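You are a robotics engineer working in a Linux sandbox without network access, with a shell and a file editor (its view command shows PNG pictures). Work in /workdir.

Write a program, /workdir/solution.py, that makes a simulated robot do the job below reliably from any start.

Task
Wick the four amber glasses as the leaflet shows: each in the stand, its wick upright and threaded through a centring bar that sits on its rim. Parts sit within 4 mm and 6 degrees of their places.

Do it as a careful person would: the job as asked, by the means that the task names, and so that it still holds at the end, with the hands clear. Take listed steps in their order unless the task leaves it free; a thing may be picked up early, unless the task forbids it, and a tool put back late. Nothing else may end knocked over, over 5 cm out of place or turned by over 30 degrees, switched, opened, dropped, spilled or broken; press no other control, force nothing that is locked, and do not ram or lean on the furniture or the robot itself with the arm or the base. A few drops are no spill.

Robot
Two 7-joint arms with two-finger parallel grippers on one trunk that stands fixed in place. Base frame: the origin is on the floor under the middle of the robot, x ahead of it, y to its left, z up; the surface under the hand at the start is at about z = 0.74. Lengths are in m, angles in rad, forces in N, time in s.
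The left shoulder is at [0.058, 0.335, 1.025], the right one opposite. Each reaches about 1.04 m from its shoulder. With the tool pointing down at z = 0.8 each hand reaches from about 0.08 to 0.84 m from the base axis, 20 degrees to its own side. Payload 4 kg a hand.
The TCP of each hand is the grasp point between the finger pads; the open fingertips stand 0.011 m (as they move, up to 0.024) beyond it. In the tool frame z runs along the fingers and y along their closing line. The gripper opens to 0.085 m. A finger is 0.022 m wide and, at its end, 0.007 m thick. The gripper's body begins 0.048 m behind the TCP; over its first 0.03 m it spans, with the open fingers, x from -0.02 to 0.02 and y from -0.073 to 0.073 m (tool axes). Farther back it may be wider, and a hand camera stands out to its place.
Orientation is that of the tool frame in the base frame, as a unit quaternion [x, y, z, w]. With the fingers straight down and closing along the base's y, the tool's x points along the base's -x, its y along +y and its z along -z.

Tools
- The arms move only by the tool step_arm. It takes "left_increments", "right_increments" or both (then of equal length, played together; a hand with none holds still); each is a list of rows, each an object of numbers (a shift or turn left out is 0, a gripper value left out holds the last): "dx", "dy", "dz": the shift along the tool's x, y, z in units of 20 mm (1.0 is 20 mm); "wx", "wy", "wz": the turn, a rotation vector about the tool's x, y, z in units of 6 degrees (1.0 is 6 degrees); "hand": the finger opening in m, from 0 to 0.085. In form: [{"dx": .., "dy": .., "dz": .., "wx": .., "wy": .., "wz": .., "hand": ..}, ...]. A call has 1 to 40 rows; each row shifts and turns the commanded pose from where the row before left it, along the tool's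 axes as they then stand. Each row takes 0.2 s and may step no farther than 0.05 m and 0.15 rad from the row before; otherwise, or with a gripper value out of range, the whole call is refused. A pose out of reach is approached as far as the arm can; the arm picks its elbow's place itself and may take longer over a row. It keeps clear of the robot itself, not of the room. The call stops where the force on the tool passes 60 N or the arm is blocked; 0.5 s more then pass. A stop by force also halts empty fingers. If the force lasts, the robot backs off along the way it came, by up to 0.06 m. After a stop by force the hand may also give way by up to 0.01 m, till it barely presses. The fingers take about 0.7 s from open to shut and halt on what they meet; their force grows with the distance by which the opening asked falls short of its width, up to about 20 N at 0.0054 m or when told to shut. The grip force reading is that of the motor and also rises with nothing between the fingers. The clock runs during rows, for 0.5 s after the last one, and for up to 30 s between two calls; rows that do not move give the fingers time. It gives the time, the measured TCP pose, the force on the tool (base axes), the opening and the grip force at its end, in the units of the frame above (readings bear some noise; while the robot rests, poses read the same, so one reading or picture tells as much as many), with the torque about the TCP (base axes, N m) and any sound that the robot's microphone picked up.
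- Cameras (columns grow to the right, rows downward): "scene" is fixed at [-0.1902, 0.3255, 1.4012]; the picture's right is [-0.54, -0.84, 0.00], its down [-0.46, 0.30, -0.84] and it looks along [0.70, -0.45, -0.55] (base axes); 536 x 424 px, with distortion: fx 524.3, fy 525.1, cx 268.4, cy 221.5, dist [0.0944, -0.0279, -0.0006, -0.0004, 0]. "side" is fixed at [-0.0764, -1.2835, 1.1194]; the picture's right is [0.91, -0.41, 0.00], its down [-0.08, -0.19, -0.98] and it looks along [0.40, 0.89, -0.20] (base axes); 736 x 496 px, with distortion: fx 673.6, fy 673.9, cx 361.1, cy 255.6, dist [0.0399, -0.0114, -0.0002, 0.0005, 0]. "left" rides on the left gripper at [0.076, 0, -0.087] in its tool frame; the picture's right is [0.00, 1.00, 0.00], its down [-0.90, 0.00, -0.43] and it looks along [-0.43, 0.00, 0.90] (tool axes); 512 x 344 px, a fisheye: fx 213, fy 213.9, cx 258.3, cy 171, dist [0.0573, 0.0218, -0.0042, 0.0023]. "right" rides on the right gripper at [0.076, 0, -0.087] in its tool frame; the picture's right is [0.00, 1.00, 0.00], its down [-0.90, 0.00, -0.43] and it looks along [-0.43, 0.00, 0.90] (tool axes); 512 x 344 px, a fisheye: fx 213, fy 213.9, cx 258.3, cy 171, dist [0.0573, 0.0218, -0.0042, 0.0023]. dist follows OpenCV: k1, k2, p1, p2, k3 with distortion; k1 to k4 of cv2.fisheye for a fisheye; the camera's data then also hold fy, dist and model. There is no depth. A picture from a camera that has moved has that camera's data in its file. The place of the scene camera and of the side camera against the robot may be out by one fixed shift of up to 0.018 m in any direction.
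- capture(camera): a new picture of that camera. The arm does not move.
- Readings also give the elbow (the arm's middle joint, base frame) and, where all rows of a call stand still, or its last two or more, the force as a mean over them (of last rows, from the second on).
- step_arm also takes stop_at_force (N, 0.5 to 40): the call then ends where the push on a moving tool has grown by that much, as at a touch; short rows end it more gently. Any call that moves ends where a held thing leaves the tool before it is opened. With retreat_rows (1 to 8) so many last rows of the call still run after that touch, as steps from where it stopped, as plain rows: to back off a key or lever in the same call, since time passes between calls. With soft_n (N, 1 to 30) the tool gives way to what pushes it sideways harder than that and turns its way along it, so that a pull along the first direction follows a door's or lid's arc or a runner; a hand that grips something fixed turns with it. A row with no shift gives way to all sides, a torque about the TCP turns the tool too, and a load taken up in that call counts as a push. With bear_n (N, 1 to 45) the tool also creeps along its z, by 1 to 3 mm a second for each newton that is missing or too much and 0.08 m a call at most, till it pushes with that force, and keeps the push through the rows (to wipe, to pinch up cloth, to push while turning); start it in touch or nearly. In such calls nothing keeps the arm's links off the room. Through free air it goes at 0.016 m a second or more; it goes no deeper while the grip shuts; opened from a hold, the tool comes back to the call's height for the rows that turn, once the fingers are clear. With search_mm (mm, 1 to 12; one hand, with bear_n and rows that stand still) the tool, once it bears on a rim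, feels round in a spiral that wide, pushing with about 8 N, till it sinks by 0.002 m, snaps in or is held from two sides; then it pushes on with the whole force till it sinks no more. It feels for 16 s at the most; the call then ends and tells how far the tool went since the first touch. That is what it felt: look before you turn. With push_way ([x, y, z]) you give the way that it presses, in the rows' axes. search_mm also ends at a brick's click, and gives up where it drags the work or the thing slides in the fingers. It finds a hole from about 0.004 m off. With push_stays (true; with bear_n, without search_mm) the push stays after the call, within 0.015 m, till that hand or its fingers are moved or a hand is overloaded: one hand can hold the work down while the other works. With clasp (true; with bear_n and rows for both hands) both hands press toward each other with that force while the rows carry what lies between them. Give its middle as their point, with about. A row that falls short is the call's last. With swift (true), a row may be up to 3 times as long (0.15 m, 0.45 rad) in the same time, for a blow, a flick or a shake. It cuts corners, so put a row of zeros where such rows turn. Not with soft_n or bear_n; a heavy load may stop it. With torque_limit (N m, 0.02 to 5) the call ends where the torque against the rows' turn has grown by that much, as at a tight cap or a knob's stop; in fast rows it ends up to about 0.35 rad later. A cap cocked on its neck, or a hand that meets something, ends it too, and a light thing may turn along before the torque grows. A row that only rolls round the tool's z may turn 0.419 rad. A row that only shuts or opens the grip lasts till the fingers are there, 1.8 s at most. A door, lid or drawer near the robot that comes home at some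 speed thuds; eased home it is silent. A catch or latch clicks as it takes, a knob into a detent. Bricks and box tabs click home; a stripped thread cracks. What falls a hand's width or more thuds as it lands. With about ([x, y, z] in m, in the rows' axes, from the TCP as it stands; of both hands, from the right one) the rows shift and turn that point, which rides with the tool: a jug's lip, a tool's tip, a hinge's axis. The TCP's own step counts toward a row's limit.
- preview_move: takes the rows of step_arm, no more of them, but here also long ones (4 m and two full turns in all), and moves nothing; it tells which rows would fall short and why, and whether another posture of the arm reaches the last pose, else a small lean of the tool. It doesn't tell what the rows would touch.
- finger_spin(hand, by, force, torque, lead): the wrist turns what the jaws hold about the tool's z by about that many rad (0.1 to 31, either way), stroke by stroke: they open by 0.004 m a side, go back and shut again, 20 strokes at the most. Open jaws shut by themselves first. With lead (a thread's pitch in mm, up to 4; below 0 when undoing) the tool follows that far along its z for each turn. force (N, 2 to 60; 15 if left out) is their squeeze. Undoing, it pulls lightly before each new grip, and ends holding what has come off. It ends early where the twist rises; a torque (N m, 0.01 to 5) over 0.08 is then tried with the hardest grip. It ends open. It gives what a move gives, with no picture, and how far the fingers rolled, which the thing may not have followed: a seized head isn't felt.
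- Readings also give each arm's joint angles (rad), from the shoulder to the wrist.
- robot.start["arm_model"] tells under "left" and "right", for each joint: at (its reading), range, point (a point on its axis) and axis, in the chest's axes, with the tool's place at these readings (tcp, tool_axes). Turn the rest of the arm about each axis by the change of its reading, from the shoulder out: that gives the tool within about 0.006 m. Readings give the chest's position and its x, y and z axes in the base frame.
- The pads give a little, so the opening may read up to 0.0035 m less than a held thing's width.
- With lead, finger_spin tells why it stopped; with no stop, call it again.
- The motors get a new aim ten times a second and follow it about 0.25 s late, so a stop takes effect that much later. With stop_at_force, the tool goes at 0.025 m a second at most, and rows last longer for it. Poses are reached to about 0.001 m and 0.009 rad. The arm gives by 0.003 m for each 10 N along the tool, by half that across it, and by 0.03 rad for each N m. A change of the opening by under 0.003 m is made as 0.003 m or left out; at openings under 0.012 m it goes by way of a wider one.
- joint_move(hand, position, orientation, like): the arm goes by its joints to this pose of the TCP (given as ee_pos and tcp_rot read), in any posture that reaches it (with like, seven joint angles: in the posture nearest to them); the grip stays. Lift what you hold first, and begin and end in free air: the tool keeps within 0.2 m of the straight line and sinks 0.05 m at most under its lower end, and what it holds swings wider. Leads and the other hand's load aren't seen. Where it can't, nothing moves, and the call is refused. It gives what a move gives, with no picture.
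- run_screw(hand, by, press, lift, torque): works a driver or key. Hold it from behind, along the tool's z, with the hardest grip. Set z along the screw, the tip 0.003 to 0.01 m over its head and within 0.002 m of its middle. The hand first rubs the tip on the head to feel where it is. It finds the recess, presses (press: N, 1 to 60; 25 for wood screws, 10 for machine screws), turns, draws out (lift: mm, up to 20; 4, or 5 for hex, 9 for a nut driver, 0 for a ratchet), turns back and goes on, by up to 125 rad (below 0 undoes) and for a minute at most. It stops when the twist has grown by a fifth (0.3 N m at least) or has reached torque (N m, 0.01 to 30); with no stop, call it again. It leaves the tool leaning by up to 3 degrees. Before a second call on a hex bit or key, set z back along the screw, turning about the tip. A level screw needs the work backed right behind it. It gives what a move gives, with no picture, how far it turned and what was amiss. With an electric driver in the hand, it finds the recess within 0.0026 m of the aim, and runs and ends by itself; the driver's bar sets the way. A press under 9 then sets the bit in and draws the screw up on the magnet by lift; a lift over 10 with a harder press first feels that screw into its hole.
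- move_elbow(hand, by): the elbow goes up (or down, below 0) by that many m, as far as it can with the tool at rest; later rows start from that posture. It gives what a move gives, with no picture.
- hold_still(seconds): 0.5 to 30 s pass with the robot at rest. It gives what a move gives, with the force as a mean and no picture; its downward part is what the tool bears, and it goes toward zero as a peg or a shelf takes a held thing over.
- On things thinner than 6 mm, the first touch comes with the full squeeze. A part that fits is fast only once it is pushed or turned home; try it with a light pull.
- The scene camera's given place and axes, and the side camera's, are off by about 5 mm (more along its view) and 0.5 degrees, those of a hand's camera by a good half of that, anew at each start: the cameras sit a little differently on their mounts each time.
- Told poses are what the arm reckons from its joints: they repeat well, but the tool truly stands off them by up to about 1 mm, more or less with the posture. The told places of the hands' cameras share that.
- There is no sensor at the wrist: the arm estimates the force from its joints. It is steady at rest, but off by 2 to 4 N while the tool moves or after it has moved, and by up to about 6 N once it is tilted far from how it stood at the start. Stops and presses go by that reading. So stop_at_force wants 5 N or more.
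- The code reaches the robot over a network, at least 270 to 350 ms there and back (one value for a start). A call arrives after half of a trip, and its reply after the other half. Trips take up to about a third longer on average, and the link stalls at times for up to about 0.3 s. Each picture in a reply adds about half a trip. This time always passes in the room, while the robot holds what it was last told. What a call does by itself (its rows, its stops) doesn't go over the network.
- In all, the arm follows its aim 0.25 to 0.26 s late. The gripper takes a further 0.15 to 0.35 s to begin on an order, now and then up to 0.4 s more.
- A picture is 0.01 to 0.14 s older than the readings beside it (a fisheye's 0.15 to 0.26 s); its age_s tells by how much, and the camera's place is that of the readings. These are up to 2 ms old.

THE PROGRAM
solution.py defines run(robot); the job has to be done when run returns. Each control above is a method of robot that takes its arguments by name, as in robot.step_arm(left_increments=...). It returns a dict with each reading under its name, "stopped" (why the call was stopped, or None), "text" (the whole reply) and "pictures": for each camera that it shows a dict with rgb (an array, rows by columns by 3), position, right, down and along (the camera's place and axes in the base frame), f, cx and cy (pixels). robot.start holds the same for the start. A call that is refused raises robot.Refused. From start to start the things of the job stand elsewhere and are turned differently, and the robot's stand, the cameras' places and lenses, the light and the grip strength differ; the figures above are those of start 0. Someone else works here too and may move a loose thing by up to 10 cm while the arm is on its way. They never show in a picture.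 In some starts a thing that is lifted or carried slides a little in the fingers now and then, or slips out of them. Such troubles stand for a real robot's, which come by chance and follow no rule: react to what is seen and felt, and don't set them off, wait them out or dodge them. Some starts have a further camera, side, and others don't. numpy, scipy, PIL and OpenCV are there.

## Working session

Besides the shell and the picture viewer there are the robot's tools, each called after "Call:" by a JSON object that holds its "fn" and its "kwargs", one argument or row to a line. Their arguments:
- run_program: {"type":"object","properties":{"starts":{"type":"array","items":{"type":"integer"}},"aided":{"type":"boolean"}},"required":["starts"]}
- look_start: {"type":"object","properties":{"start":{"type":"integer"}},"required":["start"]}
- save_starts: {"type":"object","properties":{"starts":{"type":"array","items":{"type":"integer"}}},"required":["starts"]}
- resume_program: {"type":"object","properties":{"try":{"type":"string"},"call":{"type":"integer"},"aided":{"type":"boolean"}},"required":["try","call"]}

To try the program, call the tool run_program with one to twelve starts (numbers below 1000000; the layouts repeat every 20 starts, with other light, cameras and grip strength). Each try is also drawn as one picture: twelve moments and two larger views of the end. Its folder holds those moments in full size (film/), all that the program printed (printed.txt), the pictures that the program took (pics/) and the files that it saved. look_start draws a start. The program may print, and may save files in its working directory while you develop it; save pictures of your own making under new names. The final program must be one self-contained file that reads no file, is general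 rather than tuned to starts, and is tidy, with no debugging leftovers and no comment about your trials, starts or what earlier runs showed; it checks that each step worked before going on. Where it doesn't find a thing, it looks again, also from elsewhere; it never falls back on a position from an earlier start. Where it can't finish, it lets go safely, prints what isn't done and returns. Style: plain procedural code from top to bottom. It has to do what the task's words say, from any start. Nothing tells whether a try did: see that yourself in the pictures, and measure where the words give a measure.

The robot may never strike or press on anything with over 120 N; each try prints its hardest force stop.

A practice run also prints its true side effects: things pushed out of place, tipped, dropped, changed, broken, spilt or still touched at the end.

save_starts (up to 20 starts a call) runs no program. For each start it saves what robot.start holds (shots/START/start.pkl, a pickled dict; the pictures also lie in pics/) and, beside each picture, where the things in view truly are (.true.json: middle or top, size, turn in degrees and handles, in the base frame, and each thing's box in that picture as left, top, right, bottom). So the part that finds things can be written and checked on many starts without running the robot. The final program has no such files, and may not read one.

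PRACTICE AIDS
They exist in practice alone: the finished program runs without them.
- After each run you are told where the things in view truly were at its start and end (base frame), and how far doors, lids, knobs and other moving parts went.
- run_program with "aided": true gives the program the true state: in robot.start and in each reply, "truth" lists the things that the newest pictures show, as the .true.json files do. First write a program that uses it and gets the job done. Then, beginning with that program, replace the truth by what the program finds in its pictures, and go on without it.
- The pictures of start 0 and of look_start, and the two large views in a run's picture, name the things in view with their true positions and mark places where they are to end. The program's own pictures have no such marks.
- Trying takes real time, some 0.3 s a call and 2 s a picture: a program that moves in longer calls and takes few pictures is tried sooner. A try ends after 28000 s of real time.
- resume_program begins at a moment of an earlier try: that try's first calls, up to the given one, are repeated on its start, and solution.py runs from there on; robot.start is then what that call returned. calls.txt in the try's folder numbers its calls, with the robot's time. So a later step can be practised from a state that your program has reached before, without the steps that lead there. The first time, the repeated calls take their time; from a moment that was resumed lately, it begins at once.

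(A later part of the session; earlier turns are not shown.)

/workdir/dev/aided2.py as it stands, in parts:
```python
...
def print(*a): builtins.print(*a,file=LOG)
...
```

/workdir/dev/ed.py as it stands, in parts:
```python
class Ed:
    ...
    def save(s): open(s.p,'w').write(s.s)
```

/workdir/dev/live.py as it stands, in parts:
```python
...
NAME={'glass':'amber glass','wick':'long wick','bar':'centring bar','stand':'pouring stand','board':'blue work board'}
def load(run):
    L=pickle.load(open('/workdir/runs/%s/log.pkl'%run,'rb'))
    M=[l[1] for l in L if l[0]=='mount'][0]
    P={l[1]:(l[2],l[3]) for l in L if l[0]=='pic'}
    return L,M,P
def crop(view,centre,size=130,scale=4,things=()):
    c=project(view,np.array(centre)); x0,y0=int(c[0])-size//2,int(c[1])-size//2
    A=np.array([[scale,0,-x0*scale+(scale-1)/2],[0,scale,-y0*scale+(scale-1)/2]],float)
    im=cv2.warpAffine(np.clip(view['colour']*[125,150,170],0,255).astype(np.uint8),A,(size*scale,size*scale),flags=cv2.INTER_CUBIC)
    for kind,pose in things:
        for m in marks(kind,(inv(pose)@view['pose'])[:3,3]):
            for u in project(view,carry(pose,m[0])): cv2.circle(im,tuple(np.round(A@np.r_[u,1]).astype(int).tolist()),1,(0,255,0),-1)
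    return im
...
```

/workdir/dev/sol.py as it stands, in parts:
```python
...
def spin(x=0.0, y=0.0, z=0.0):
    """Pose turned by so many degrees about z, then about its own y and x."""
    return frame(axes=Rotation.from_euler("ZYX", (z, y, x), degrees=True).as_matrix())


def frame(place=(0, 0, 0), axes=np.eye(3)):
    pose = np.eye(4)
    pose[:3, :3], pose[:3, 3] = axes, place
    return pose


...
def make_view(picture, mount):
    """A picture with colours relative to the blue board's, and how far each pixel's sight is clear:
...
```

```bash
cd /workdir/dev; cat brief.sh show.sh; grep -n "TROUBLE\|^FILL" ../runs/016_start158/dev_log.txt | tail -20; ./show.sh 016_start158 TROUBLE 6 3 | cut -c1-260 | head -70
```

```text
#!/bin/bash
# brief.sh run fromPattern nlines
sed -n "/$2/,\$p" /workdir/runs/$1/dev_log.txt | grep -v 'settle\|  find\|   m[0-9]\|      stand\|None $\| ok$\|True$\|SURVEY board\|SURVEY stand'| grep -v "${4:-xxxx}" | awk '/  pic/{p=$2; next} {print p, $0}' | sed 's/) [0-9]\.[0-9][0-9] [0-9]\.[0-9][0-9] .*/)/; s/ cpu.*//; s/ None False//' | cut -c1-150 | head -${3:-40}
#!/bin/bash
# show.sh run pattern before after
grep -v 'settle\|  find' /workdir/runs/$1/dev_log.txt | grep -B${3:-10} -A${4:-1} "$2" | sed "s/ q \[[^]]*\]//; s/stopped in row//; s/(right hand): the force on the tool.*/touch/" | cut -c1-190
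315:FILL wick 1 wick (0.5034 -0.4590 0.7912 t1 h-0) cpu 33
348:FILL wick 0 wick (0.4339 -0.4603 0.7921 t0 h-0) cpu 36
380:FILL bar 3 bar (0.2469 -0.2024 0.7561 t2 h68) cpu 39
401:FILL bar 3 bar (0.4633 -0.4103 0.7571 t0 h180) cpu 43
419:FILL bar 3 bar (0.4640 -0.4107 0.7557 t0 h180) cpu 45
452:FILL bar 2 bar (0.4316 -0.5355 0.7556 t0 h101) cpu 49
484:FILL bar 1 bar (0.3210 -0.5465 0.7569 t4 h86) cpu 52
516:FILL bar 0 bar (0.5927 -0.4331 0.7476 t179 h103) cpu 55
533:FILL bar 0 bar (0.3048 0.0108 0.7592 t105 h100) cpu 59
535:TROUBLE the arm fell short of its goal
539:TROUBLE the arm fell short of its goal
543:TROUBLE the arm fell short of its goal
547:TROUBLE the arm fell short of its goal
551:TROUBLE the arm fell short of its goal
555:TROUBLE the arm fell short of its goal
559:TROUBLE the arm fell short of its goal
563:TROUBLE the arm fell short of its goal
567:TROUBLE the arm fell short of its goal
571:TROUBLE the arm fell short of its goal
650:FILL bar 0 bar (0.3043 0.0097 0.7582 t57 h105) cpu 64
   m262 3 (0.3141 0.0112 0.9050 yaw-170 lean30) err [-0.5  0.  -0.4] w 0.0639 F [-1.1, -0.3, -1.5] t595 
   m263 35 (0.3152 0.0125 0.7723 yaw-170 lean30) err [0.6 1.3 3.7] w 0.0639 F [-0.5, -0.4, 0.2] t603 {'stopped': ' 35 touch
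  DOWN [0.6 1.3 0.7] (0.3048 0.0108 0.7592 t105 h100)
   m264 3 (0.3151 0.0128 0.7724 yaw-170 lean30) err  w 0.0699 F [-0.6, -0.3, 0.3] t605 
FILL bar 0 bar (0.3048 0.0108 0.7592 t105 h100) cpu 59
   m265 12 (0.3146 0.0107 0.9865 yaw-169 lean29) err [ -0.5  -2.1 -43.5] w 0.0699 F [-2.6, 1.7, -2.9] t608 {'right hand out of reach, approached as far as the arm can': 'row 9 (row 9: joint 
TROUBLE the arm fell short of its goal
   m266 3 (0.3146 0.0107 0.9864 yaw-169 lean29) err  w 0.0812 F [-2.4, 1.6, -3.0] t610 
   m267 3 (0.3146 0.0107 0.9864 yaw-169 lean29) err [0. 0. 0.] w 0.0812 F [-2.5, 1.6, -2.9] t612 
   m268 4 (0.3142 0.0101 0.9897 yaw-169 lean29) err [ -0.4  -0.6 -40.3] w 0.0812 F [-2.3, 1.1, -2.4] t613 {'right hand out of reach, approached as far as the arm can': 'row 1 (row 1: joint 6
TROUBLE the arm fell short of its goal
   m269 3 (0.3142 0.0100 0.9895 yaw-169 lean29) err  w 0.0851 F [-2.3, 1.0, -2.4] t614 
   m270 3 (0.3142 0.0100 0.9895 yaw-169 lean29) err [0. 0. 0.] w 0.0851 F [-2.0, 1.1, -2.4] t616 
   m271 4 (0.3140 0.0091 0.9936 yaw-169 lean29) err [ -0.2  -0.9 -36.4] w 0.0851 F [-1.9, 0.6, -1.9] t617 {'right hand out of reach, approached as far as the arm can': 'row 1 (row 1: joint 6
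TROUBLE the arm fell short of its goal
   m272 3 (0.3139 0.0090 0.9936 yaw-169 lean29) err  w 0.0851 F [-1.9, 0.7, -1.7] t618 
   m273 3 (0.3139 0.0090 0.9936 yaw-169 lean29) err [0. 0. 0.] w 0.0851 F [-1.9, 0.7, -1.8] t620 
   m274 4 (0.3132 0.0080 0.9978 yaw-169 lean29) err [ -0.7  -1.  -32.2] w 0.0851 F [-1.3, -0.4, -1.0] t620 {'right hand out of reach, approached as far as the arm can': 'row 1 (row 1: joint 
TROUBLE the arm fell short of its goal
   m275 3 (0.3132 0.0079 0.9976 yaw-169 lean29) err  w 0.0851 F [-1.2, -0.3, -1.0] t622 
   m276 3 (0.3132 0.0079 0.9976 yaw-169 lean29) err [0. 0. 0.] w 0.0851 F [-1.3, -0.3, -1.2] t623 
   m277 4 (0.3132 0.0055 1.0043 yaw-169 lean29) err [  0.   -2.4 -25.7] w 0.0851 F [-0.3, 0.1, -1.6] t624 {'right hand out of reach, approached as far as the arm can': 'row 1 (row 1: joint 6
TROUBLE the arm fell short of its goal
   m278 3 (0.3132 0.0057 1.0043 yaw-169 lean29) err  w 0.0851 F [-0.3, 0.1, -1.6] t626 
   m279 3 (0.3132 0.0057 1.0044 yaw-169 lean29) err [0.  0.  0.1] w 0.0851 F [-0.3, 0.0, -1.6] t627 
   m280 3 (0.3128 0.0047 1.0075 yaw-169 lean29) err [ -0.4  -1.  -22.5] w 0.0851 F [0.1, 0.8, -2.4] t628 {'right hand out of reach, approached as far as the arm can': 'row 1 (row 1: joint 6,
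TROUBLE the arm fell short of its goal
   m281 3 (0.3128 0.0047 1.0073 yaw-169 lean29) err  w 0.0851 F [0.2, 0.9, -2.4] t629 
   m282 3 (0.3128 0.0047 1.0074 yaw-169 lean29) err [0.  0.  0.1] w 0.0851 F [0.1, 0.8, -2.5] t631 
   m283 3 (0.3124 0.0036 1.0113 yaw-169 lean28) err [ -0.4  -1.1 -18.7] w 0.0851 F [-0.4, 0.5, -1.0] t632 {'right hand out of reach, approached as far as the arm can': 'row 1 (row 1: joint 6
TROUBLE the arm fell short of its goal
   m284 3 (0.3126 0.0035 1.0109 yaw-169 lean28) err  w 0.0851 F [-0.3, 0.5, -1.3] t633 
   m285 3 (0.3126 0.0035 1.0110 yaw-169 lean28) err [0.  0.  0.1] w 0.0851 F [-0.5, 0.5, -1.1] t634 
   m286 3 (0.3123 0.0028 1.0141 yaw-169 lean28) err [ -0.3  -0.7 -15.9] w 0.0851 F [-0.7, 0.8, -1.6] t636 {'right hand out of reach, approached as far as the arm can': 'row 1 (row 1: joint 6
TROUBLE the arm fell short of its goal
   m287 3 (0.3124 0.0029 1.0139 yaw-169 lean28) err  w 0.0851 F [-0.7, 0.7, -1.6] t637 
   m288 3 (0.3124 0.0029 1.0139 yaw-169 lean28) err [0. 0. 0.] w 0.0851 F [-0.7, 0.8, -1.6] t638 
   m289 3 (0.3118 0.0020 1.0172 yaw-168 lean28) err [ -0.6  -0.9 -12.8] w 0.0851 F [0.6, 1.3, -1.1] t639 {'right hand out of reach, approached as far as the arm can': 'row 1 (row 1: joint 6,
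TROUBLE the arm fell short of its goal
   m290 3 (0.3119 0.0020 1.0172 yaw-168 lean28) err  w 0.0851 F [0.6, 1.2, -1.0] t641 
   m291 3 (0.3119 0.0020 1.0172 yaw-168 lean28) err [0. 0. 0.] w 0.0851 F [0.6, 1.2, -1.3] t642 
   m292 3 (0.3121 0.0000 1.0223 yaw-168 lean28) err [ 0.2 -2.  -7.7] w 0.0851 F [0.2, 0.5, 0.0] t643 {'right hand out of reach, approached as far as the arm can': 'row 1 (row 1: joint 6, 7 a
TROUBLE the arm fell short of its goal
   m293 3 (0.3119 0.0005 1.0224 yaw-168 lean28) err  w 0.0851 F [0.1, 0.2, -0.1] t644 
   m294 3 (0.3119 0.0005 1.0225 yaw-168 lean28) err [0.  0.  0.1] w 0.0851 F [0.1, 0.2, 0.0] t646 
   m295 3 (0.3113 -0.0009 1.0274 yaw-168 lean28) err [-0.6 -1.4 -2.6] w 0.0851 F [0.1, 0.3, -0.5] t647 
```

```bash
cd /workdir/dev; grep -n "TROUBLE\|^FILL\|CLOSE bar\|PLAN\|DOWN\|SURVEY bar.*None" ../runs/016_start159/dev_log.txt | sed -n '34,90p' | cut -c1-200
```

```text
412:  CLOSE bar 0.76 0.81 (0.3708 -0.2579 0.7565 t1 h23)
413:  PLAN 0.68 (0.3702 -0.2579 0.7784 yaw-157 lean1) 0.016
424:  DOWN [ 0.4 -0.4  0.6] (0.4687 -0.1317 0.8226 t0 h-180)
438:FILL bar 1 bar (0.2609 -0.5237 0.7588 t3 h90) cpu 47
444:  CLOSE bar 0.79 0.88 (0.2587 -0.5238 0.7554 t0 h93)
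445:  PLAN 1.01 (0.2591 -0.5278 0.7769 yaw-87 lean12) 0.016
456:  DOWN [ 0.7 -0.3  0.2] (0.4684 -0.2096 0.8222 t0 h-180)
470:FILL bar 0 bar (0.2057 -0.3432 0.7515 t179 h104) cpu 49
476:  CLOSE bar 0.57 0.59 (0.2078 -0.3417 0.7524 t3 h100)
477:  PLAN 2.40 (0.2126 -0.3415 0.7680 yaw-170 lean20) 0.064
481:TROUBLE the fingers did not close on the bar
557:SURVEY bar (0.2002 -0.3393 0.7488 t55 h101) None False
558:FILL bar 0 bar (0.2002 -0.3393 0.7488 t55 h101) cpu 55
564:  CLOSE bar 0.59 0.69 (0.2076 -0.3385 0.7567 t90 h102)
565:  PLAN 21.95 (0.2120 -0.3376 0.7689 yaw-168 lean30) 0.064
569:TROUBLE the fingers did not close on the bar
665:TROUBLE a bar is not in sight
755:SURVEY bar (0.2031 -0.3387 0.7540 t173 h94) None False
756:FILL bar 0 bar (0.2031 -0.3387 0.7540 t173 h94) cpu 80
762:  CLOSE bar 0.56 0.45 (0.2032 -0.3352 0.7536 t4 h99)
763:  PLAN 2.43 (0.2102 -0.3352 0.7682 yaw-170 lean30) 0.064
767:TROUBLE the fingers did not close on the bar
857:SURVEY bar (0.2100 -0.3274 0.7558 t56 h102) None False
858:FILL bar 0 bar (0.2100 -0.3274 0.7558 t56 h102) cpu 92
864:  CLOSE bar 0.66 0.57 (0.1978 -0.3329 0.7481 t177 h100)
865:  PLAN 23.77 (0.2058 -0.3320 0.7641 yaw-169 lean35) 0.064
870:TROUBLE stopped in row 2 (right hand): the held thing left the tool; the commanded pose is now the measured one
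956:TROUBLE a bar is not in sight
1040:TROUBLE a bar is not in sight
1124:FILL wick 1 bar (0.4679 -0.2097 0.8225 t0 h-179) cpu 120
1130:  CLOSE bar 0.59 0.69 (0.4678 -0.2098 0.8228 t2 h-179)
1131:  PLAN 0.93 (0.4668 -0.2099 0.8467 yaw-179 lean2) 0.016
1139:  DOWN [ 0.1 -0.4  1.8] (0.4636 -0.4311 0.7578 t0 h180)
1153:FILL bar 1 bar (0.4636 -0.4311 0.7578 t0 h180) cpu 122
1159:  CLOSE bar 0.78 0.83 (0.4638 -0.4314 0.7565 t1 h-179)
1160:  PLAN 0.70 (0.4632 -0.4313 0.7785 yaw-179 lean1) 0.016
1171:  DOWN [-0.6 -0.1  0.4] (0.4670 -0.2096 0.8224 t0 h0)
1185:TROUBLE a bar is not in sight
1269:TROUBLE a bar is not in sight
1353:TROUBLE a bar is not in sight
1437:TROUBLE a bar is not in sight
1523:TROUBLE a bar is not in sight
1607:TROUBLE a bar is not in sight
1691:FILL wick 2 bar (0.4694 -0.1317 0.8228 t0 h-180) cpu 183
1697:  CLOSE bar 0.56 0.62 (0.4689 -0.1317 0.8226 t1 h180)
1698:  PLAN 0.95 (0.4685 -0.1317 0.8466 yaw-0 lean1) 0.016
1706:  DOWN [0.1 0.4 0.7] (0.3240 -0.0103 0.7567 t0 h0)
1720:FILL bar 0 bar (0.3240 -0.0103 0.7567 t0 h0) cpu 185
1726:  CLOSE bar 0.74 0.77 (0.3251 -0.0098 0.7562 t1 h1)
1727:  PLAN 0.69 (0.3255 -0.0098 0.7781 yaw-179 lean1) 0.016
1738:  DOWN [0.2 1.5 1.4] (0.4682 -0.2857 0.8235 t0 h-180)
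1752:TROUBLE a bar is not in sight
1836:TROUBLE a bar is not in sight
1920:TROUBLE a bar is not in sight
```

```bash
cd /workdir/dev; sed -n '470,482p;558,570p;756,768p;858,871p' ../runs/016_start159/dev_log.txt | cut -c1-220; echo; sed -n '380,432p' ../runs/016_start158/dev_log.txt | sed 's/ q \[[^]]*\]//' | cut -c1-200; cat live.py
```

```text
FILL bar 0 bar (0.2057 -0.3432 0.7515 t179 h104) cpu 49
   m224 16 (0.2463 -0.3458 0.8203 yaw-76 lean30) err [ 0.6 -0.4 -0.5] w 0.0848 F [0.7, 1.7, 0.8] q [-0.5  0.7 -0.6  2.2  0.4  1.   1.4] t511 
      pic 225
   m226 14 (0.2451 -0.3451 0.8210 yaw-166 lean30) err [-0.6  0.3  0.2] w 0.0848 F [-0.5, 0.9, 1.4] q [-0.2  0.6 -0.2  2.2  0.1  0.9  0.2] t515 
      pic 227
      settle bar 0.63/0.57/t3 0.53/0.52/t177 0.52/0.42/t90
  CLOSE bar 0.57 0.59 (0.2078 -0.3417 0.7524 t3 h100)
  PLAN 2.40 (0.2126 -0.3415 0.7680 yaw-170 lean20) 0.064
   m228 5 (0.2125 -0.3417 0.7925 yaw-170 lean20) err [-0.1 -0.2  0.5] w 0.0781 F [0.6, 0.8, 0.8] q [-0.1  0.5 -0.1  2.5  0.1  0.5  0.1] t518 
   m229 7 (0.2123 -0.3413 0.7673 yaw-170 lean20) err [-0.3  0.2 -0.7] w 0.0781 F [0.6, 0.7, 2.6] q [-0.1  0.6 -0.1  2.5  0.2  0.4  0. ] t520 
   m230 3 (0.2123 -0.3412 0.7674 yaw-170 lean20) err  w 0.0568 F [0.2, 0.4, 2.2] q [-0.1  0.6 -0.1  2.5  0.2  0.4  0. ] t522 
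TROUBLE the fingers did not close on the bar
   m231 3 (0.2123 -0.3412 0.7674 yaw-170 lean20) err  w 0.068 F [0.2, 0.5, 2.1] q [-0.1  0.6 -0.1  2.5  0.2  0.4  0. ] t524 
FILL bar 0 bar (0.2002 -0.3393 0.7488 t55 h101) cpu 55
   m261 20 (0.2403 -0.3407 0.8187 yaw-259 lean30) err [ 0.1 -0.1  0.6] w 0.0848 F [1.6, 3.3, 0.9] q [ 0.1  0.6  0.2  2.2 -0.1  0.9 -1.2] t586 
      pic 262
   m263 14 (0.2413 -0.3411 0.8180 yaw-169 lean30) err [ 1.1 -0.5 -0.1] w 0.0848 F [0.5, 0.5, 0.9] q [-0.2  0.6 -0.2  2.2  0.1  0.9  0.1] t590 
      pic 264
      settle bar 0.67/0.59/t90 0.66/0.65/t180 0.66/0.60/t0
  CLOSE bar 0.59 0.69 (0.2076 -0.3385 0.7567 t90 h102)
  PLAN 21.95 (0.2120 -0.3376 0.7689 yaw-168 lean30) 0.064
   m265 5 (0.2114 -0.3377 0.8009 yaw-168 lean30) err [-0.6 -0.1  0. ] w 0.0781 F [1.5, 0.9, 1.4] q [-0.1  0.6 -0.2  2.3  0.2  0.8 -0.1] t593 
   m266 9 (0.2117 -0.3373 0.7683 yaw-168 lean30) err [-0.3  0.3 -0.6] w 0.0781 F [0.2, 0.4, 1.6] q [-0.   0.7 -0.2  2.3  0.2  0.7 -0.1] t595 
   m267 3 (0.2119 -0.3374 0.7687 yaw-168 lean30) err  w 0.0571 F [1.0, 0.1, 2.8] q [-0.   0.7 -0.2  2.3  0.2  0.7 -0.1] t597 
TROUBLE the fingers did not close on the bar
   m268 3 (0.2119 -0.3374 0.7687 yaw-168 lean30) err  w 0.0683 F [1.8, 0.3, 1.3] q [-0.   0.7 -0.2  2.3  0.2  0.7 -0.1] t599 
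FILL bar 0 bar (0.2031 -0.3387 0.7540 t173 h94) cpu 80
   m328 20 (0.2422 -0.3397 0.8227 yaw-83 lean30) err [-0.9  0.  -0.6] w 0.0851 F [1.9, -0.1, 0.8] q [-0.5  0.6 -0.6  2.2  0.3  1.   1.3] t731 
      pic 329
   m330 14 (0.2430 -0.3393 0.8231 yaw-173 lean30) err [-0.1  0.4 -0.2] w 0.0851 F [0.8, 0.5, 1.3] q [-0.1  0.6 -0.1  2.2  0.1  0.9  0.1] t736 
      pic 331
      settle bar 0.62/0.56/t4 0.59/0.57/t177 0.53/0.51/t55
  CLOSE bar 0.56 0.45 (0.2032 -0.3352 0.7536 t4 h99)
  PLAN 2.43 (0.2102 -0.3352 0.7682 yaw-170 lean30) 0.064
   m332 4 (0.2101 -0.3355 0.7926 yaw-170 lean30) err [-0.1 -0.3  0.4] w 0.0784 F [2.1, 0.7, 1.3] q [-0.1  0.6 -0.1  2.3  0.1  0.7  0.1] t738 
   m333 7 (0.2097 -0.3350 0.7685 yaw-170 lean30) err [-0.5  0.2  0.3] w 0.0784 F [1.1, 0.5, 2.7] q [-0.1  0.7 -0.1  2.3  0.1  0.6  0. ] t740 
   m334 3 (0.2099 -0.3352 0.7686 yaw-170 lean30) err  w 0.0571 F [1.0, 0.4, 2.7] q [-0.1  0.7 -0.1  2.3  0.1  0.6  0. ] t742 
TROUBLE the fingers did not close on the bar
   m335 3 (0.2099 -0.3352 0.7686 yaw-170 lean30) err  w 0.0683 F [1.0, 0.4, 2.6] q [-0.1  0.7 -0.1  2.3  0.1  0.6  0. ] t744 
FILL bar 0 bar (0.2100 -0.3274 0.7558 t56 h102) cpu 92
   m365 19 (0.2493 -0.3251 0.8240 yaw-168 lean30) err [-0.7  0.3 -1.1] w 0.0851 F [1.0, 1.4, 1.3] q [-0.1  0.6 -0.2  2.2  0.1  0.9  0. ] t810 
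      pic 366
   m367 14 (0.2509 -0.3244 0.8252 yaw-77 lean30) err [0.9 1.  0.1] w 0.0851 F [0.2, -0.1, 0.1] q [-0.4  0.7 -0.7  2.2  0.4  1.   1.3] t814 
      pic 368
      settle bar 0.76/0.66/t177 0.50/0.44/t90 0.38/0.38/t55
  CLOSE bar 0.66 0.57 (0.1978 -0.3329 0.7481 t177 h100)
  PLAN 23.77 (0.2058 -0.3320 0.7641 yaw-169 lean35) 0.064
   m369 15 (0.2057 -0.3324 0.7879 yaw-169 lean35) err [-0.1 -0.4 -0.2] w 0.0784 F [1.4, 1.1, 2.3] q [-0.   0.7 -0.1  2.3  0.1  0.8  0. ] t819 
   m370 7 (0.2050 -0.3323 0.7640 yaw-169 lean36) err [-0.8 -0.3 -0.1] w 0.0784 F [0.5, 1.3, 1.8] q [-0.   0.8 -0.1  2.3  0.1  0.7  0. ] t821 
   m371 3 (0.2052 -0.3321 0.7654 yaw-169 lean35) err  w 0.0633 F [1.9, 1.2, 3.7] q [-0.   0.8 -0.1  2.3  0.1  0.7 -0. ] t823 
   m372 4 (0.2053 -0.3319 0.7961 yaw-169 lean35) err [ 0.1  0.2 -9.3] w 0.0552 F [1.2, 0.7, 1.3] q [-0.   0.7 -0.1  2.3  0.1  0.8  0. ] t824 {'stopped': 'stopped in row 2 (right hand): the held thing left the tool; the c
TROUBLE stopped in row 2 (right hand): the held thing left the tool; the commanded pose is now the measured one
   m373 3 (0.2053 -0.3318 0.7959 yaw-169 lean35) err  w 0.0664 F [0.2, 0.8, 0.2] q [-0.   0.7 -0.1  2.3  0.1  0.8  0. ] t826 

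FILL bar 3 bar (0.2469 -0.2024 0.7561 t2 h68) cpu 39
   m171 13 (0.2641 -0.1914 0.8330 yaw-202 lean15) err [ 0.3 -0.9 -0.3] w 0.0851 F [-0.2, 0.4, -0.6] t386 
      pic 172
   m173 14 (0.2643 -0.1900 0.8330 yaw-112 lean15) err [ 0.5  0.5 -0.3] w 0.0851 F [-1.3, -0.5, -1.5] t390 
      pic 174
      settle bar 0.89/0.71/t1 0.65/0.55/t179 0.63/0.53/t55
  CLOSE bar 0.71 0.72 (0.2457 -0.2020 0.7559 t1 h69)
  PLAN 1.24 (0.2471 -0.1987 0.7775 yaw-111 lean11) 0.016
   m175 5 (0.2466 -0.1985 0.8094 yaw-111 lean11) err [-0.5  0.2 -0.1] w 0.0299 F [-1.0, 0.3, -0.6] t392 
   m176 9 (0.2475 -0.1985 0.7772 yaw-111 lean10) err [ 0.4  0.2 -0.3] w 0.0299 F [-0.6, 1.1, 0.6] t395 
   m177 3 (0.2475 -0.1986 0.7772 yaw-111 lean10) err  w 0.0161 F [-0.8, 1.4, 0.5] t397 
   m178 7 (0.2471 -0.1983 0.9131 yaw-111 lean10) err [-0.4  0.3 -0.1] w 0.0161 F [-0.7, -0.3, -0.2] t399 
   m179 14 (0.4724 -0.0533 0.9123 yaw-180 lean12) err [ 0.4  0.2 -0.9] w 0.0161 F [-0.3, -1.0, -1.3] t403 
      pic 180
      stand 0.54 (0.4681 -0.1701 0.7624 t0 h90)
  HELD bar 0.55 slid [-0.1  0.2 -1. ] [0.  0.4 0.1] (0.4681 -0.0533 0.8921 t1 h-180) 0.55 0.51 0.52 0.50 0.22 0.46 0.51 0.52 0.22 0.19
   m181 15 (0.4681 -0.4112 0.9025 yaw-180 lean12) err [-0.5 -0.5 -1.7] w 0.0161 F [-1.1, -0.1, -1.5] t408 
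   m182 3 (0.4682 -0.4100 0.9026 yaw-180 lean12) err [-0.4  0.7  0.1] w 0.0161 F [-1.0, -0.9, -1.6] t409 
   m183 33 (0.4677 -0.4105 0.7773 yaw-180 lean12) err [-0.9  0.2  4.1] w 0.0161 F [-1.5, 0.1, 1.4] t417 {'stopped': 'stopped in row 33 (right hand): the force on the tool changed by as much as was ask
  DOWN [-0.9  0.2  1.1] (0.4633 -0.4103 0.7571 t0 h180)
   m184 3 (0.4677 -0.4105 0.7773 yaw-180 lean12) err  w 0.0228 F [-1.4, 0.0, 1.3] t418 
FILL bar 3 bar (0.4633 -0.4103 0.7571 t0 h180) cpu 43
   m185 4 (0.4673 -0.4100 0.8094 yaw-180 lean12) err [-0.4  0.5  0.1] w 0.0228 F [-1.3, 0.4, -0.4] t422 
   m186 15 (0.4635 -0.4110 0.8370 yaw-90 lean0) err [ 0.2 -0.7 -0.1] w 0.0851 F [-0.4, 0.5, -1.3] t426 
      pic 187
   m188 14 (0.4636 -0.4100 0.8371 yaw-180 lean0) err [ 0.3  0.3 -0. ] w 0.0851 F [-0.1, 0.7, -0.3] t430 
      pic 189
      settle bar 0.96/0.78/t0 0.73/0.59/t55 0.71/0.61/t179
  CLOSE bar 0.78 0.80 (0.4632 -0.4109 0.7558 t0 h180)
  PLAN 0.67 (0.4632 -0.4110 0.7777 yaw-180 lean0) 0.016
   m190 4 (0.4632 -0.4112 0.8011 yaw-180 lean0) err [-0.  -0.2 -0.6] w 0.0299 F [-1.0, -1.2, -1.9] t433 
   m191 7 (0.4623 -0.4111 0.7783 yaw-180 lean0) err [-0.9 -0.1  0.6] w 0.0299 F [-1.1, -0.8, -0.7] t435 
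   m192 3 (0.4626 -0.4112 0.7787 yaw-180 lean0) err  w 0.0161 F [-1.4, -0.3, -1.3] t437 
   m193 3 (0.4623 -0.4106 0.8028 yaw-180 lean0) err [-0.3  0.6  0.1] w 0.0161 F [-0.7, 0.1, -1.1] t439 
   m194 3 (0.4638 -0.4112 0.8026 yaw-180 lean0) err [ 0.3 -0.4 -0.1] w 0.0161 F [-1.0, 0.3, -0.8] t440 
   m195 3 (0.4643 -0.4107 0.8029 yaw-180 lean0) err [0.8 0.1 0.3] w 0.0161 F [-1.3, 0.5, -1.1] t442 
   m196 8 (0.4633 -0.4109 0.7786 yaw-180 lean0) err [-0.2 -0.1  2.7] w 0.0161 F [0.5, -1.6, -0.8] t444 {'stopped': 'stopped in row 8 (right hand): the force on the tool changed by as much as was asked
  DOWN [-0.2 -0.1 -0.3] (0.4640 -0.4107 0.7557 t0 h180)
   m197 3 (0.4633 -0.4109 0.7786 yaw-180 lean0) err  w 0.0223 F [0.4, -1.5, -1.0] t446 
FILL bar 3 bar (0.4640 -0.4107 0.7557 t0 h180) cpu 45
   m198 3 (0.4627 -0.4109 0.8028 yaw-180 lean0) err [-0.6  0.   0.2] w 0.0223 F [0.0, -0.4, -2.6] t449 
   m199 14 (0.4644 -0.4107 0.8351 yaw-270 lean0) err [ 0.4  0.  -0.6] w 0.0851 F [0.6, -1.0, -2.5] t452 
      pic 200
   m201 14 (0.4648 -0.4111 0.8351 yaw-180 lean0) err [ 0.8 -0.4 -0.6] w 0.0851 F [-0.1, 0.7, -2.8] t457 
      pic 202
      settle bar 0.94/0.76/t1 0.73/0.59/t55 0.71/0.61/t178
  CLOSE bar 0.76 0.81 (0.4638 -0.4115 0.7563 t1 h-180)
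  PLAN 0.67 (0.4635 -0.4117 0.7782 yaw-180 lean1) 0.016
   m203 4 (0.4633 -0.4113 0.8021 yaw-180 lean1) err [-0.2  0.4 -0.1] w 0.0304 F [-0.6, 1.5, -0.4] t459 
   m204 7 (0.4633 -0.4115 0.7780 yaw-180 lean1) err [-0.2  0.2 -0.2] w 0.0304 F [-1.6, 0.4, 0.7] t461 
   m205 3 (0.4638 -0.4118 0.7782 yaw-180 lean1) err  w 0.0161 F [-1.1, 0.1, -1.8] t463 
   m206 7 (0.4636 -0.4123 0.9144 yaw-180 lean1) err [-0.2 -0.5  0.2] w 0.0161 F [-1.0, 1.0, -0.7] t466 
   m207 15 (0.4677 -0.0536 0.9154 yaw-180 lean0) err [-0.3 -0.3  1.2] w 0.0161 F [0.8, 0.2, -2.2] t469 
"""Offline access to dev-run logs."""
import sys, pickle, glob, re, time
sys.path.insert(0,'/workdir/dev')
import sol
from sol import *
from lib import sheet
NOTES=[]
sol.note=lambda *a:NOTES.append(a)
np.set_printoptions(precision=2,suppress=True,linewidth=220)
NAME={'glass':'amber glass','wick':'long wick','bar':'centring bar','stand':'pouring stand','board':'blue work board'}
def load(run):
    L=pickle.load(open('/workdir/runs/%s/log.pkl'%run,'rb'))
    M=[l[1] for l in L if l[0]=='mount'][0]
    P={l[1]:(l[2],l[3]) for l in L if l[0]=='pic'}
    return L,M,P
def crop(view,centre,size=130,scale=4,things=()):
    c=project(view,np.array(centre)); x0,y0=int(c[0])-size//2,int(c[1])-size//2
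    A=np.array([[scale,0,-x0*scale+(scale-1)/2],[0,scale,-y0*scale+(scale-1)/2]],float)
    im=cv2.warpAffine(np.clip(view['colour']*[125,150,170],0,255).astype(np.uint8),A,(size*scale,size*scale),flags=cv2.INTER_CUBIC)
    for kind,pose in things:
        for m in marks(kind,(inv(pose)@view['pose'])[:3,3]):
            for u in project(view,carry(pose,m[0])): cv2.circle(im,tuple(np.round(A@np.r_[u,1]).astype(int).tolist()),1,(0,255,0),-1)
    return im
def pose_of(s):
    x,y,z,t,h=[float(a) for a in re.match(r'\(([-.\d]+) ([-.\d]+) ([-.\d]+) t([-\d]+) h([-\d]+)\)',s).groups()]
    return frame((x,y,z))@spin(z=h)
def inspections(run):
    """(pic numbers, pocket) of each inspection"""
    out=[];pics=[]
    for line in open('/workdir/runs/%s/dev_log.txt'%run):
        if line.startswith('      pic'): pics.append(int(line.split()[1]))
        if line.startswith('  INSPECT glass'): out.append((pics[-2:],int(line.split()[2])))
    return out
def truth_things(T,kinds=('glass','wick','bar')):
    return [dict(kind=k,pose=frame(t['centre'])@spin(z=t['yaw']),tilt=t['tilt'],pocket=None,sits=False) for t in T for k in kinds if t['name']==NAME[k]]
```

```bash
cd /workdir/dev; export OMP_NUM_THREADS=1 OPENBLAS_NUM_THREADS=1; cat > t5.py <<'E'
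from live import *
L,M,P=load('016_start159')
ims=[]
for ns in ((225,227),(262,264),(329,331),(366,368)):
    vs=[make_view(P[n][0],M) for n in ns]
    t=min((t for t in P[ns[1]][1] if t['name']==NAME['bar']),key=lambda t:t['centre'][0])
    print(t['centre'],t['yaw'],t['tilt'])
    pose=frame(t['centre'])@spin(z=t['yaw'],x=t['tilt'])
    for v in vs: ims.append(crop(v,t['centre'],150,2,[('bar',pose)]))
from PIL import Image
Image.fromarray(np.vstack([np.hstack(ims[:4]),np.hstack(ims[4:])])).save('/workdir/v/a.png')
E
python t5.py
```

```text
[0.206, -0.343, 0.747] 103.0 180
[0.202, -0.339, 0.747] 103.0 180
[0.2, -0.338, 0.747] 104.0 180
[0.198, -0.333, 0.747] 104.0 180
```

View /workdir/v/a.png

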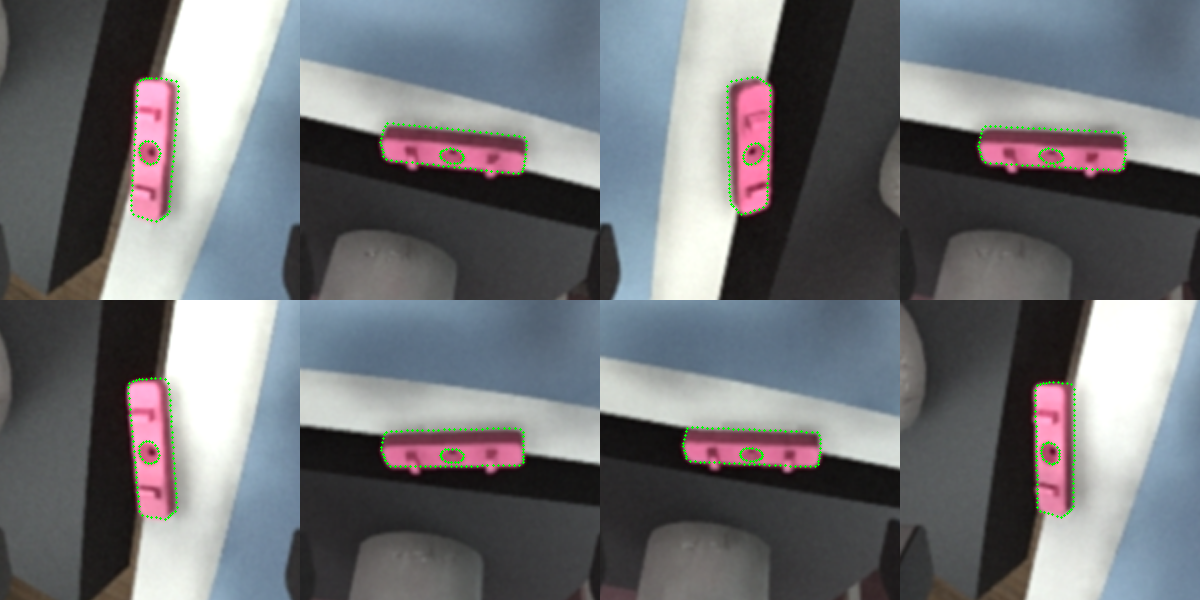

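```bash
cd /workdir/dev; ./show.sh 016_start155 "did not go down" 16 14 | cut -c1-170; ./brief.sh 016_start155 "did not go down" 30 "INSPECT"; echo; ./show.sh 016_start152 "TROUBLE" 8 0 | cut -c1-170; ./brief.sh 016_start152 "TROUBLE" 8 "INSPECT"
```

```text
   m51 5 (0.5031 0.1055 0.8475 yaw-90 lean1) err [-0.1  0.4  0.2] w 0.0508 F [-0.8, -0.6, -2.0] t121 
   m52 14 (0.4673 -0.2094 0.8463 yaw-90 lean0) err [-0.4 -0.4 -1. ] w 0.05 F [0.9, 1.0, -1.5] t125 
      pic 53
      stand 0.56 (0.4675 -0.1702 0.7626 t0 h90)
  HELD glass 0.18 slid [12.1 -0.5  2. ] [-0.2  2.4 -0. ] (0.4667 -0.1974 0.8297 t2 h-90) 0.12 0.11 0.13 0.09 0.11 0.12 0.13 0.12 0.17 0.18
   m54 3 (0.4673 -0.2093 0.8491 yaw-90 lean0) err [ 0.   0.1 -0.1] w 0.05 F [0.6, 0.4, -2.5] t127 
   m55 3 (0.4682 -0.2205 0.8490 yaw-90 lean2) err [-0.1 -0.2 -0.2] w 0.05 F [0.5, -0.5, -1.3] t128 
      pic 56
      stand 0.55 (0.4678 -0.1699 0.7626 t0 h90)
  HELD glass 0.17 slid [0.1 0.4 1.1] [ 0.1  0.7 -0. ] (0.4678 -0.2091 0.8309 t1 h-90) 0.17 0.13 0.16 0.14 0.11 0.12 0.17 0.19 0.11 0.12
   m57 3 (0.4679 -0.2202 0.8490 yaw-90 lean3) err [-0. -0.  0.] w 0.05 F [0.7, -0.7, -0.7] t130 
   m58 11 (0.4682 -0.2202 0.8404 yaw-90 lean3) err [ 0.3 -0.  33. ] w 0.05 F [1.2, -1.7, 1.8] t132 {'stopped': ' 4 touch
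   m59 9 (0.4679 -0.2200 0.8403 yaw-90 lean3) err [-0.   0.2 32.9] w 0.05 F [1.5, -1.1, 2.1] t133 {'stopped': ' 2 touch
   m60 10 (0.4677 -0.2201 0.8400 yaw-90 lean3) err [-0.2  0.1 35.6] w 0.05 F [0.5, -1.1, 1.2] t135 {'stopped': ' 2 touch
   m61 10 (0.4676 -0.2204 0.8395 yaw-90 lean3) err [-0.3 -0.2 38.1] w 0.05 F [0.9, -1.3, 0.8] t136 {'stopped': ' 2 touch
  DOWN [-0.3 -0.2 29.1] (0.4673 -0.2093 0.8212 t0 h-90)
TROUBLE the glass did not go down to its place
   m62 3 (0.4683 -0.2197 0.8508 yaw-90 lean3) err [ 0.7  0.7 -0. ] w 0.05 F [0.5, -0.5, -1.2] t137 
   m63 7 (0.3437 -0.2011 0.8510 yaw-90 lean3) err [-0.1 -0.2  0.2] w 0.05 F [0.5, -1.5, -0.4] t140 
   m64 3 (0.3435 -0.2008 0.8513 yaw-90 lean3) err [-0.3  0.1  0.3] w 0.05 F [0.4, -2.3, 0.7] t141 
   m65 16 (0.3440 -0.2010 0.8192 yaw-90 lean3) err [ 0.2 -0.1 27.4] w 0.05 F [-0.7, -2.5, 1.9] t144 {'stopped': ' 10 touch
   m66 8 (0.3440 -0.2010 0.8192 yaw-90 lean3) err [ 0.2 -0.1 27.4] w 0.05 F [-0.7, -1.9, 2.1] t145 {'stopped': ' 2 touch
   m67 8 (0.3442 -0.2009 0.8189 yaw-90 lean3) err [ 0.4  0.  30.1] w 0.05 F [0.8, -1.7, -0.4] t146 {'stopped': ' 2 touch
   m68 9 (0.3448 -0.2007 0.8183 yaw-90 lean3) err [ 1.   0.2 32.5] w 0.05 F [0.9, -1.9, 1.2] t148 {'stopped': ' 2 touch
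  DOWN [ 1.   0.2 23.5] (0.3445 -0.1896 0.8000 t0 h-90)
   m69 3 (0.3448 -0.2007 0.8183 yaw-90 lean3) err  w 0.0615 F [0.9, -1.8, 0.8] t150 
   m70 3 (0.3448 -0.2007 0.8183 yaw-90 lean3) err  w 0.0727 F [0.9, -1.8, 0.8] t151 
   m71 8 (0.3437 -0.2014 0.9696 yaw-90 lean3) err [-1.1 -0.7 -0.4] w 0.0727 F [-0.1, -2.7, 0.7] t154 
   m72 16 (0.5002 -0.5202 0.9789 yaw-180 lean0) err [ 0.2 -0.2 -1.1] w 0.0853 F [0.4, -1.2, -0.4] t158 
      pic 73
   m74 9 (0.3814 -0.3746 0.9800 yaw-180 lean0) err [1.4 1.4 0. ] w 0.0853 F [-0.2, -1.8, 0.2] t161 
 TROUBLE the glass did not go down to its place
   DOWN [ 1.   0.2 23.5] (0.3445 -0.1896 0.8000 t0 h-90)
99 SURVEY glass (0.4735 -0.2097 0.7989 t168 h0) 1 False
99 SURVEY glass (0.5551 0.1895 0.7770 t1 h-0)
99 SURVEY glass (0.3081 0.0997 0.7765 t0 h-0)
99 SURVEY bar (0.5606 -0.5258 0.7564 t2 h105)
99 SURVEY bar (0.2492 -0.4078 0.7571 t2 h85)
99 SURVEY bar (0.3330 -0.5370 0.7566 t0 h155)
99 SURVEY bar (0.3136 -0.0335 0.7566 t1 h115)
99 SURVEY wick (0.5036 -0.4595 0.7926 t0 h0)
99 SURVEY wick (0.5034 -0.3844 0.7928 t0 h0)
99 SURVEY wick (0.4338 -0.3843 0.7931 t1 h-0)
99 SURVEY wick (0.4335 -0.4597 0.7922 t0 h-0)
99 FILL glass 1 glass (0.4735 -0.2097 0.7989 t168 h0)
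103   CLOSE glass 0.20 0.11 (0.4694 -0.2113 0.8180 t70 h-180)
103 TROUBLE a glass is not where it was seen
133 SURVEY glass (0.3436 -0.1595 0.7762 t2 h-0)
133 SURVEY glass (0.5552 0.1890 0.7767 t1 h0)
133 SURVEY glass (0.3079 0.0988 0.7766 t2 h-0)
133 SURVEY bar (0.5600 -0.5257 0.7565 t4 h106)
133 SURVEY bar (0.3127 -0.0334 0.7563 t1 h115)
133 SURVEY bar (0.2471 -0.4079 0.7562 t3 h86)
133 SURVEY bar (0.3315 -0.5368 0.7568 t4 h152)
133 SURVEY wick (0.4330 -0.3840 0.7922 t1 h-0)
133 SURVEY wick (0.4330 -0.4595 0.7921 t0 h0)
133 SURVEY wick (0.5031 -0.3839 0.7917 t1 h0)
133 SURVEY wick (0.5031 -0.4593 0.7914 t0 h0)
133 FILL glass 1 glass (0.3436 -0.1595 0.7762 t2 h-0)
137   CLOSE glass 0.75 0.81 (0.3448 -0.1587 0.7764 t1 h-0)
137   PLAN 0.00 (0.3450 -0.1588 0.7899 yaw-90 lean1) 0.051

  INSPECT wick 3 0.73 (0.5186 -0.0038 0.8133 t1 h180) off [-0.5  0.3  0.1] t1.1 h0.0 ok
      stand 0.68 (0.5183 -0.1206 0.7624 t0 h90)
FILL bar 2 bar (0.3896 -0.4092 0.7562 t0 h155) cpu 41
   m190 18 (0.3896 -0.4083 0.8523 yaw-115 lean0) err [-0.   0.9  0.1] w 0.0852 F [1.2, 0.0, -0.4] t430 
      pic 191
   m192 14 (0.3903 -0.4099 0.8370 yaw-205 lean0) err [ 0.7 -0.7  0.8] w 0.0852 F [1.1, -0.1, 1.2] t435 
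      pic 193
  CLOSE bar 0.38 0.00 (0.3886 -0.4106 0.7549 t2 h156)
TROUBLE a bar is not where it was seen
 TROUBLE a bar is not where it was seen
223 SURVEY bar (0.6064 -0.3490 0.7564 t0 h97)
223 SURVEY bar (0.4051 -0.4633 0.7567 t1 h153)
223 SURVEY bar (0.3131 -0.4725 0.7559 t1 h122)
223 FILL bar 2 bar (0.4051 -0.4633 0.7567 t1 h153)
227   CLOSE bar 0.76 0.81 (0.4046 -0.4637 0.7572 t1 h153)
227   PLAN 1.00 (0.4042 -0.4634 0.7812 yaw-207 lean1) 0.016
233   HELD bar 0.49 slid [-0.1  0.6 -1. ] [0.  1.9 0.2] (0.5195 -0.0820 0.8934 t2 h180)
```

```bash
cd /workdir/dev; export OMP_NUM_THREADS=1 OPENBLAS_NUM_THREADS=1; ./show.sh 016_start155 "m52 " 9 0 | cut -c1-170; cat > t5.py <<'E'
from live import *
L,M,P=load('016_start155')
ims=[]
for n in (53,56):
    print([(t['centre'],t['tilt']) for t in P[n][1] if t['name']==NAME['glass']])
    ims.append(cv2.resize(P[n][0]['rgb'][60:,100:420],None,fx=2,fy=2,interpolation=cv2.INTER_CUBIC))
from PIL import Image
Image.fromarray(np.hstack(ims)).save('/workdir/v/a.png')
E
python t5.py; grep -h "HELD" ../runs/01[456]*/dev_log.txt | awk '{print $2,$3}' | sort | awk '{k=$1; if(n[k]++<14) s[k]=s[k]" "$2} END{for(k in s) print k,n[k],s[k]}'
```

```text
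      pic 45
   m46 14 (0.4892 0.0913 0.8539 yaw-90 lean15) err [ 1.3 -0.3  0.6] w 0.0848 F [-0.2, -0.9, 2.6] t111 
      pic 47
  CLOSE glass 0.75 0.79 (0.5029 0.1051 0.7768 t1 h0)
  PLAN 0.01 (0.5031 0.1050 0.7902 yaw-90 lean1) 0.051
   m48 5 (0.5023 0.1048 0.8374 yaw-90 lean1) err [-0.8 -0.2 -0.8] w 0.0648 F [-0.5, -1.8, 0.7] t114 
   m49 13 (0.5031 0.1050 0.7909 yaw-90 lean1) err [ 0.  -0.   0.7] w 0.0648 F [0.0, -0.8, 1.4] t117 
   m50 3 (0.5032 0.1051 0.7913 yaw-90 lean1) err  w 0.0508 F [0.1, -0.7, 1.2] t119 
   m51 5 (0.5031 0.1055 0.8475 yaw-90 lean1) err [-0.1  0.4  0.2] w 0.0508 F [-0.8, -0.6, -2.0] t121 
   m52 14 (0.4673 -0.2094 0.8463 yaw-90 lean0) err [-0.4 -0.4 -1. ] w 0.05 F [0.9, 1.0, -1.5] t125 
[([0.556, 0.189, 0.777], 0), ([0.468, -0.186, 0.811], 34), ([0.468, -0.287, 0.793], 0), ([0.309, 0.1, 0.777], 0)]
[([0.556, 0.189, 0.777], 0), ([0.469, -0.199, 0.813], 32), ([0.468, -0.287, 0.793], 0), ([0.309, 0.1, 0.777], 0)]
wick 133  0.36 0.40 0.44 0.45 0.45 0.46 0.46 0.47 0.47 0.47 0.48 0.49 0.49 0.49
glass 153  0.12 0.13 0.17 0.17 0.18 0.23 0.26 0.26 0.29 0.29 0.35 0.37 0.39 0.46
bar 139  0.18 0.24 0.26 0.26 0.35 0.40 0.41 0.41 0.42 0.42 0.43 0.44 0.44 0.45
```

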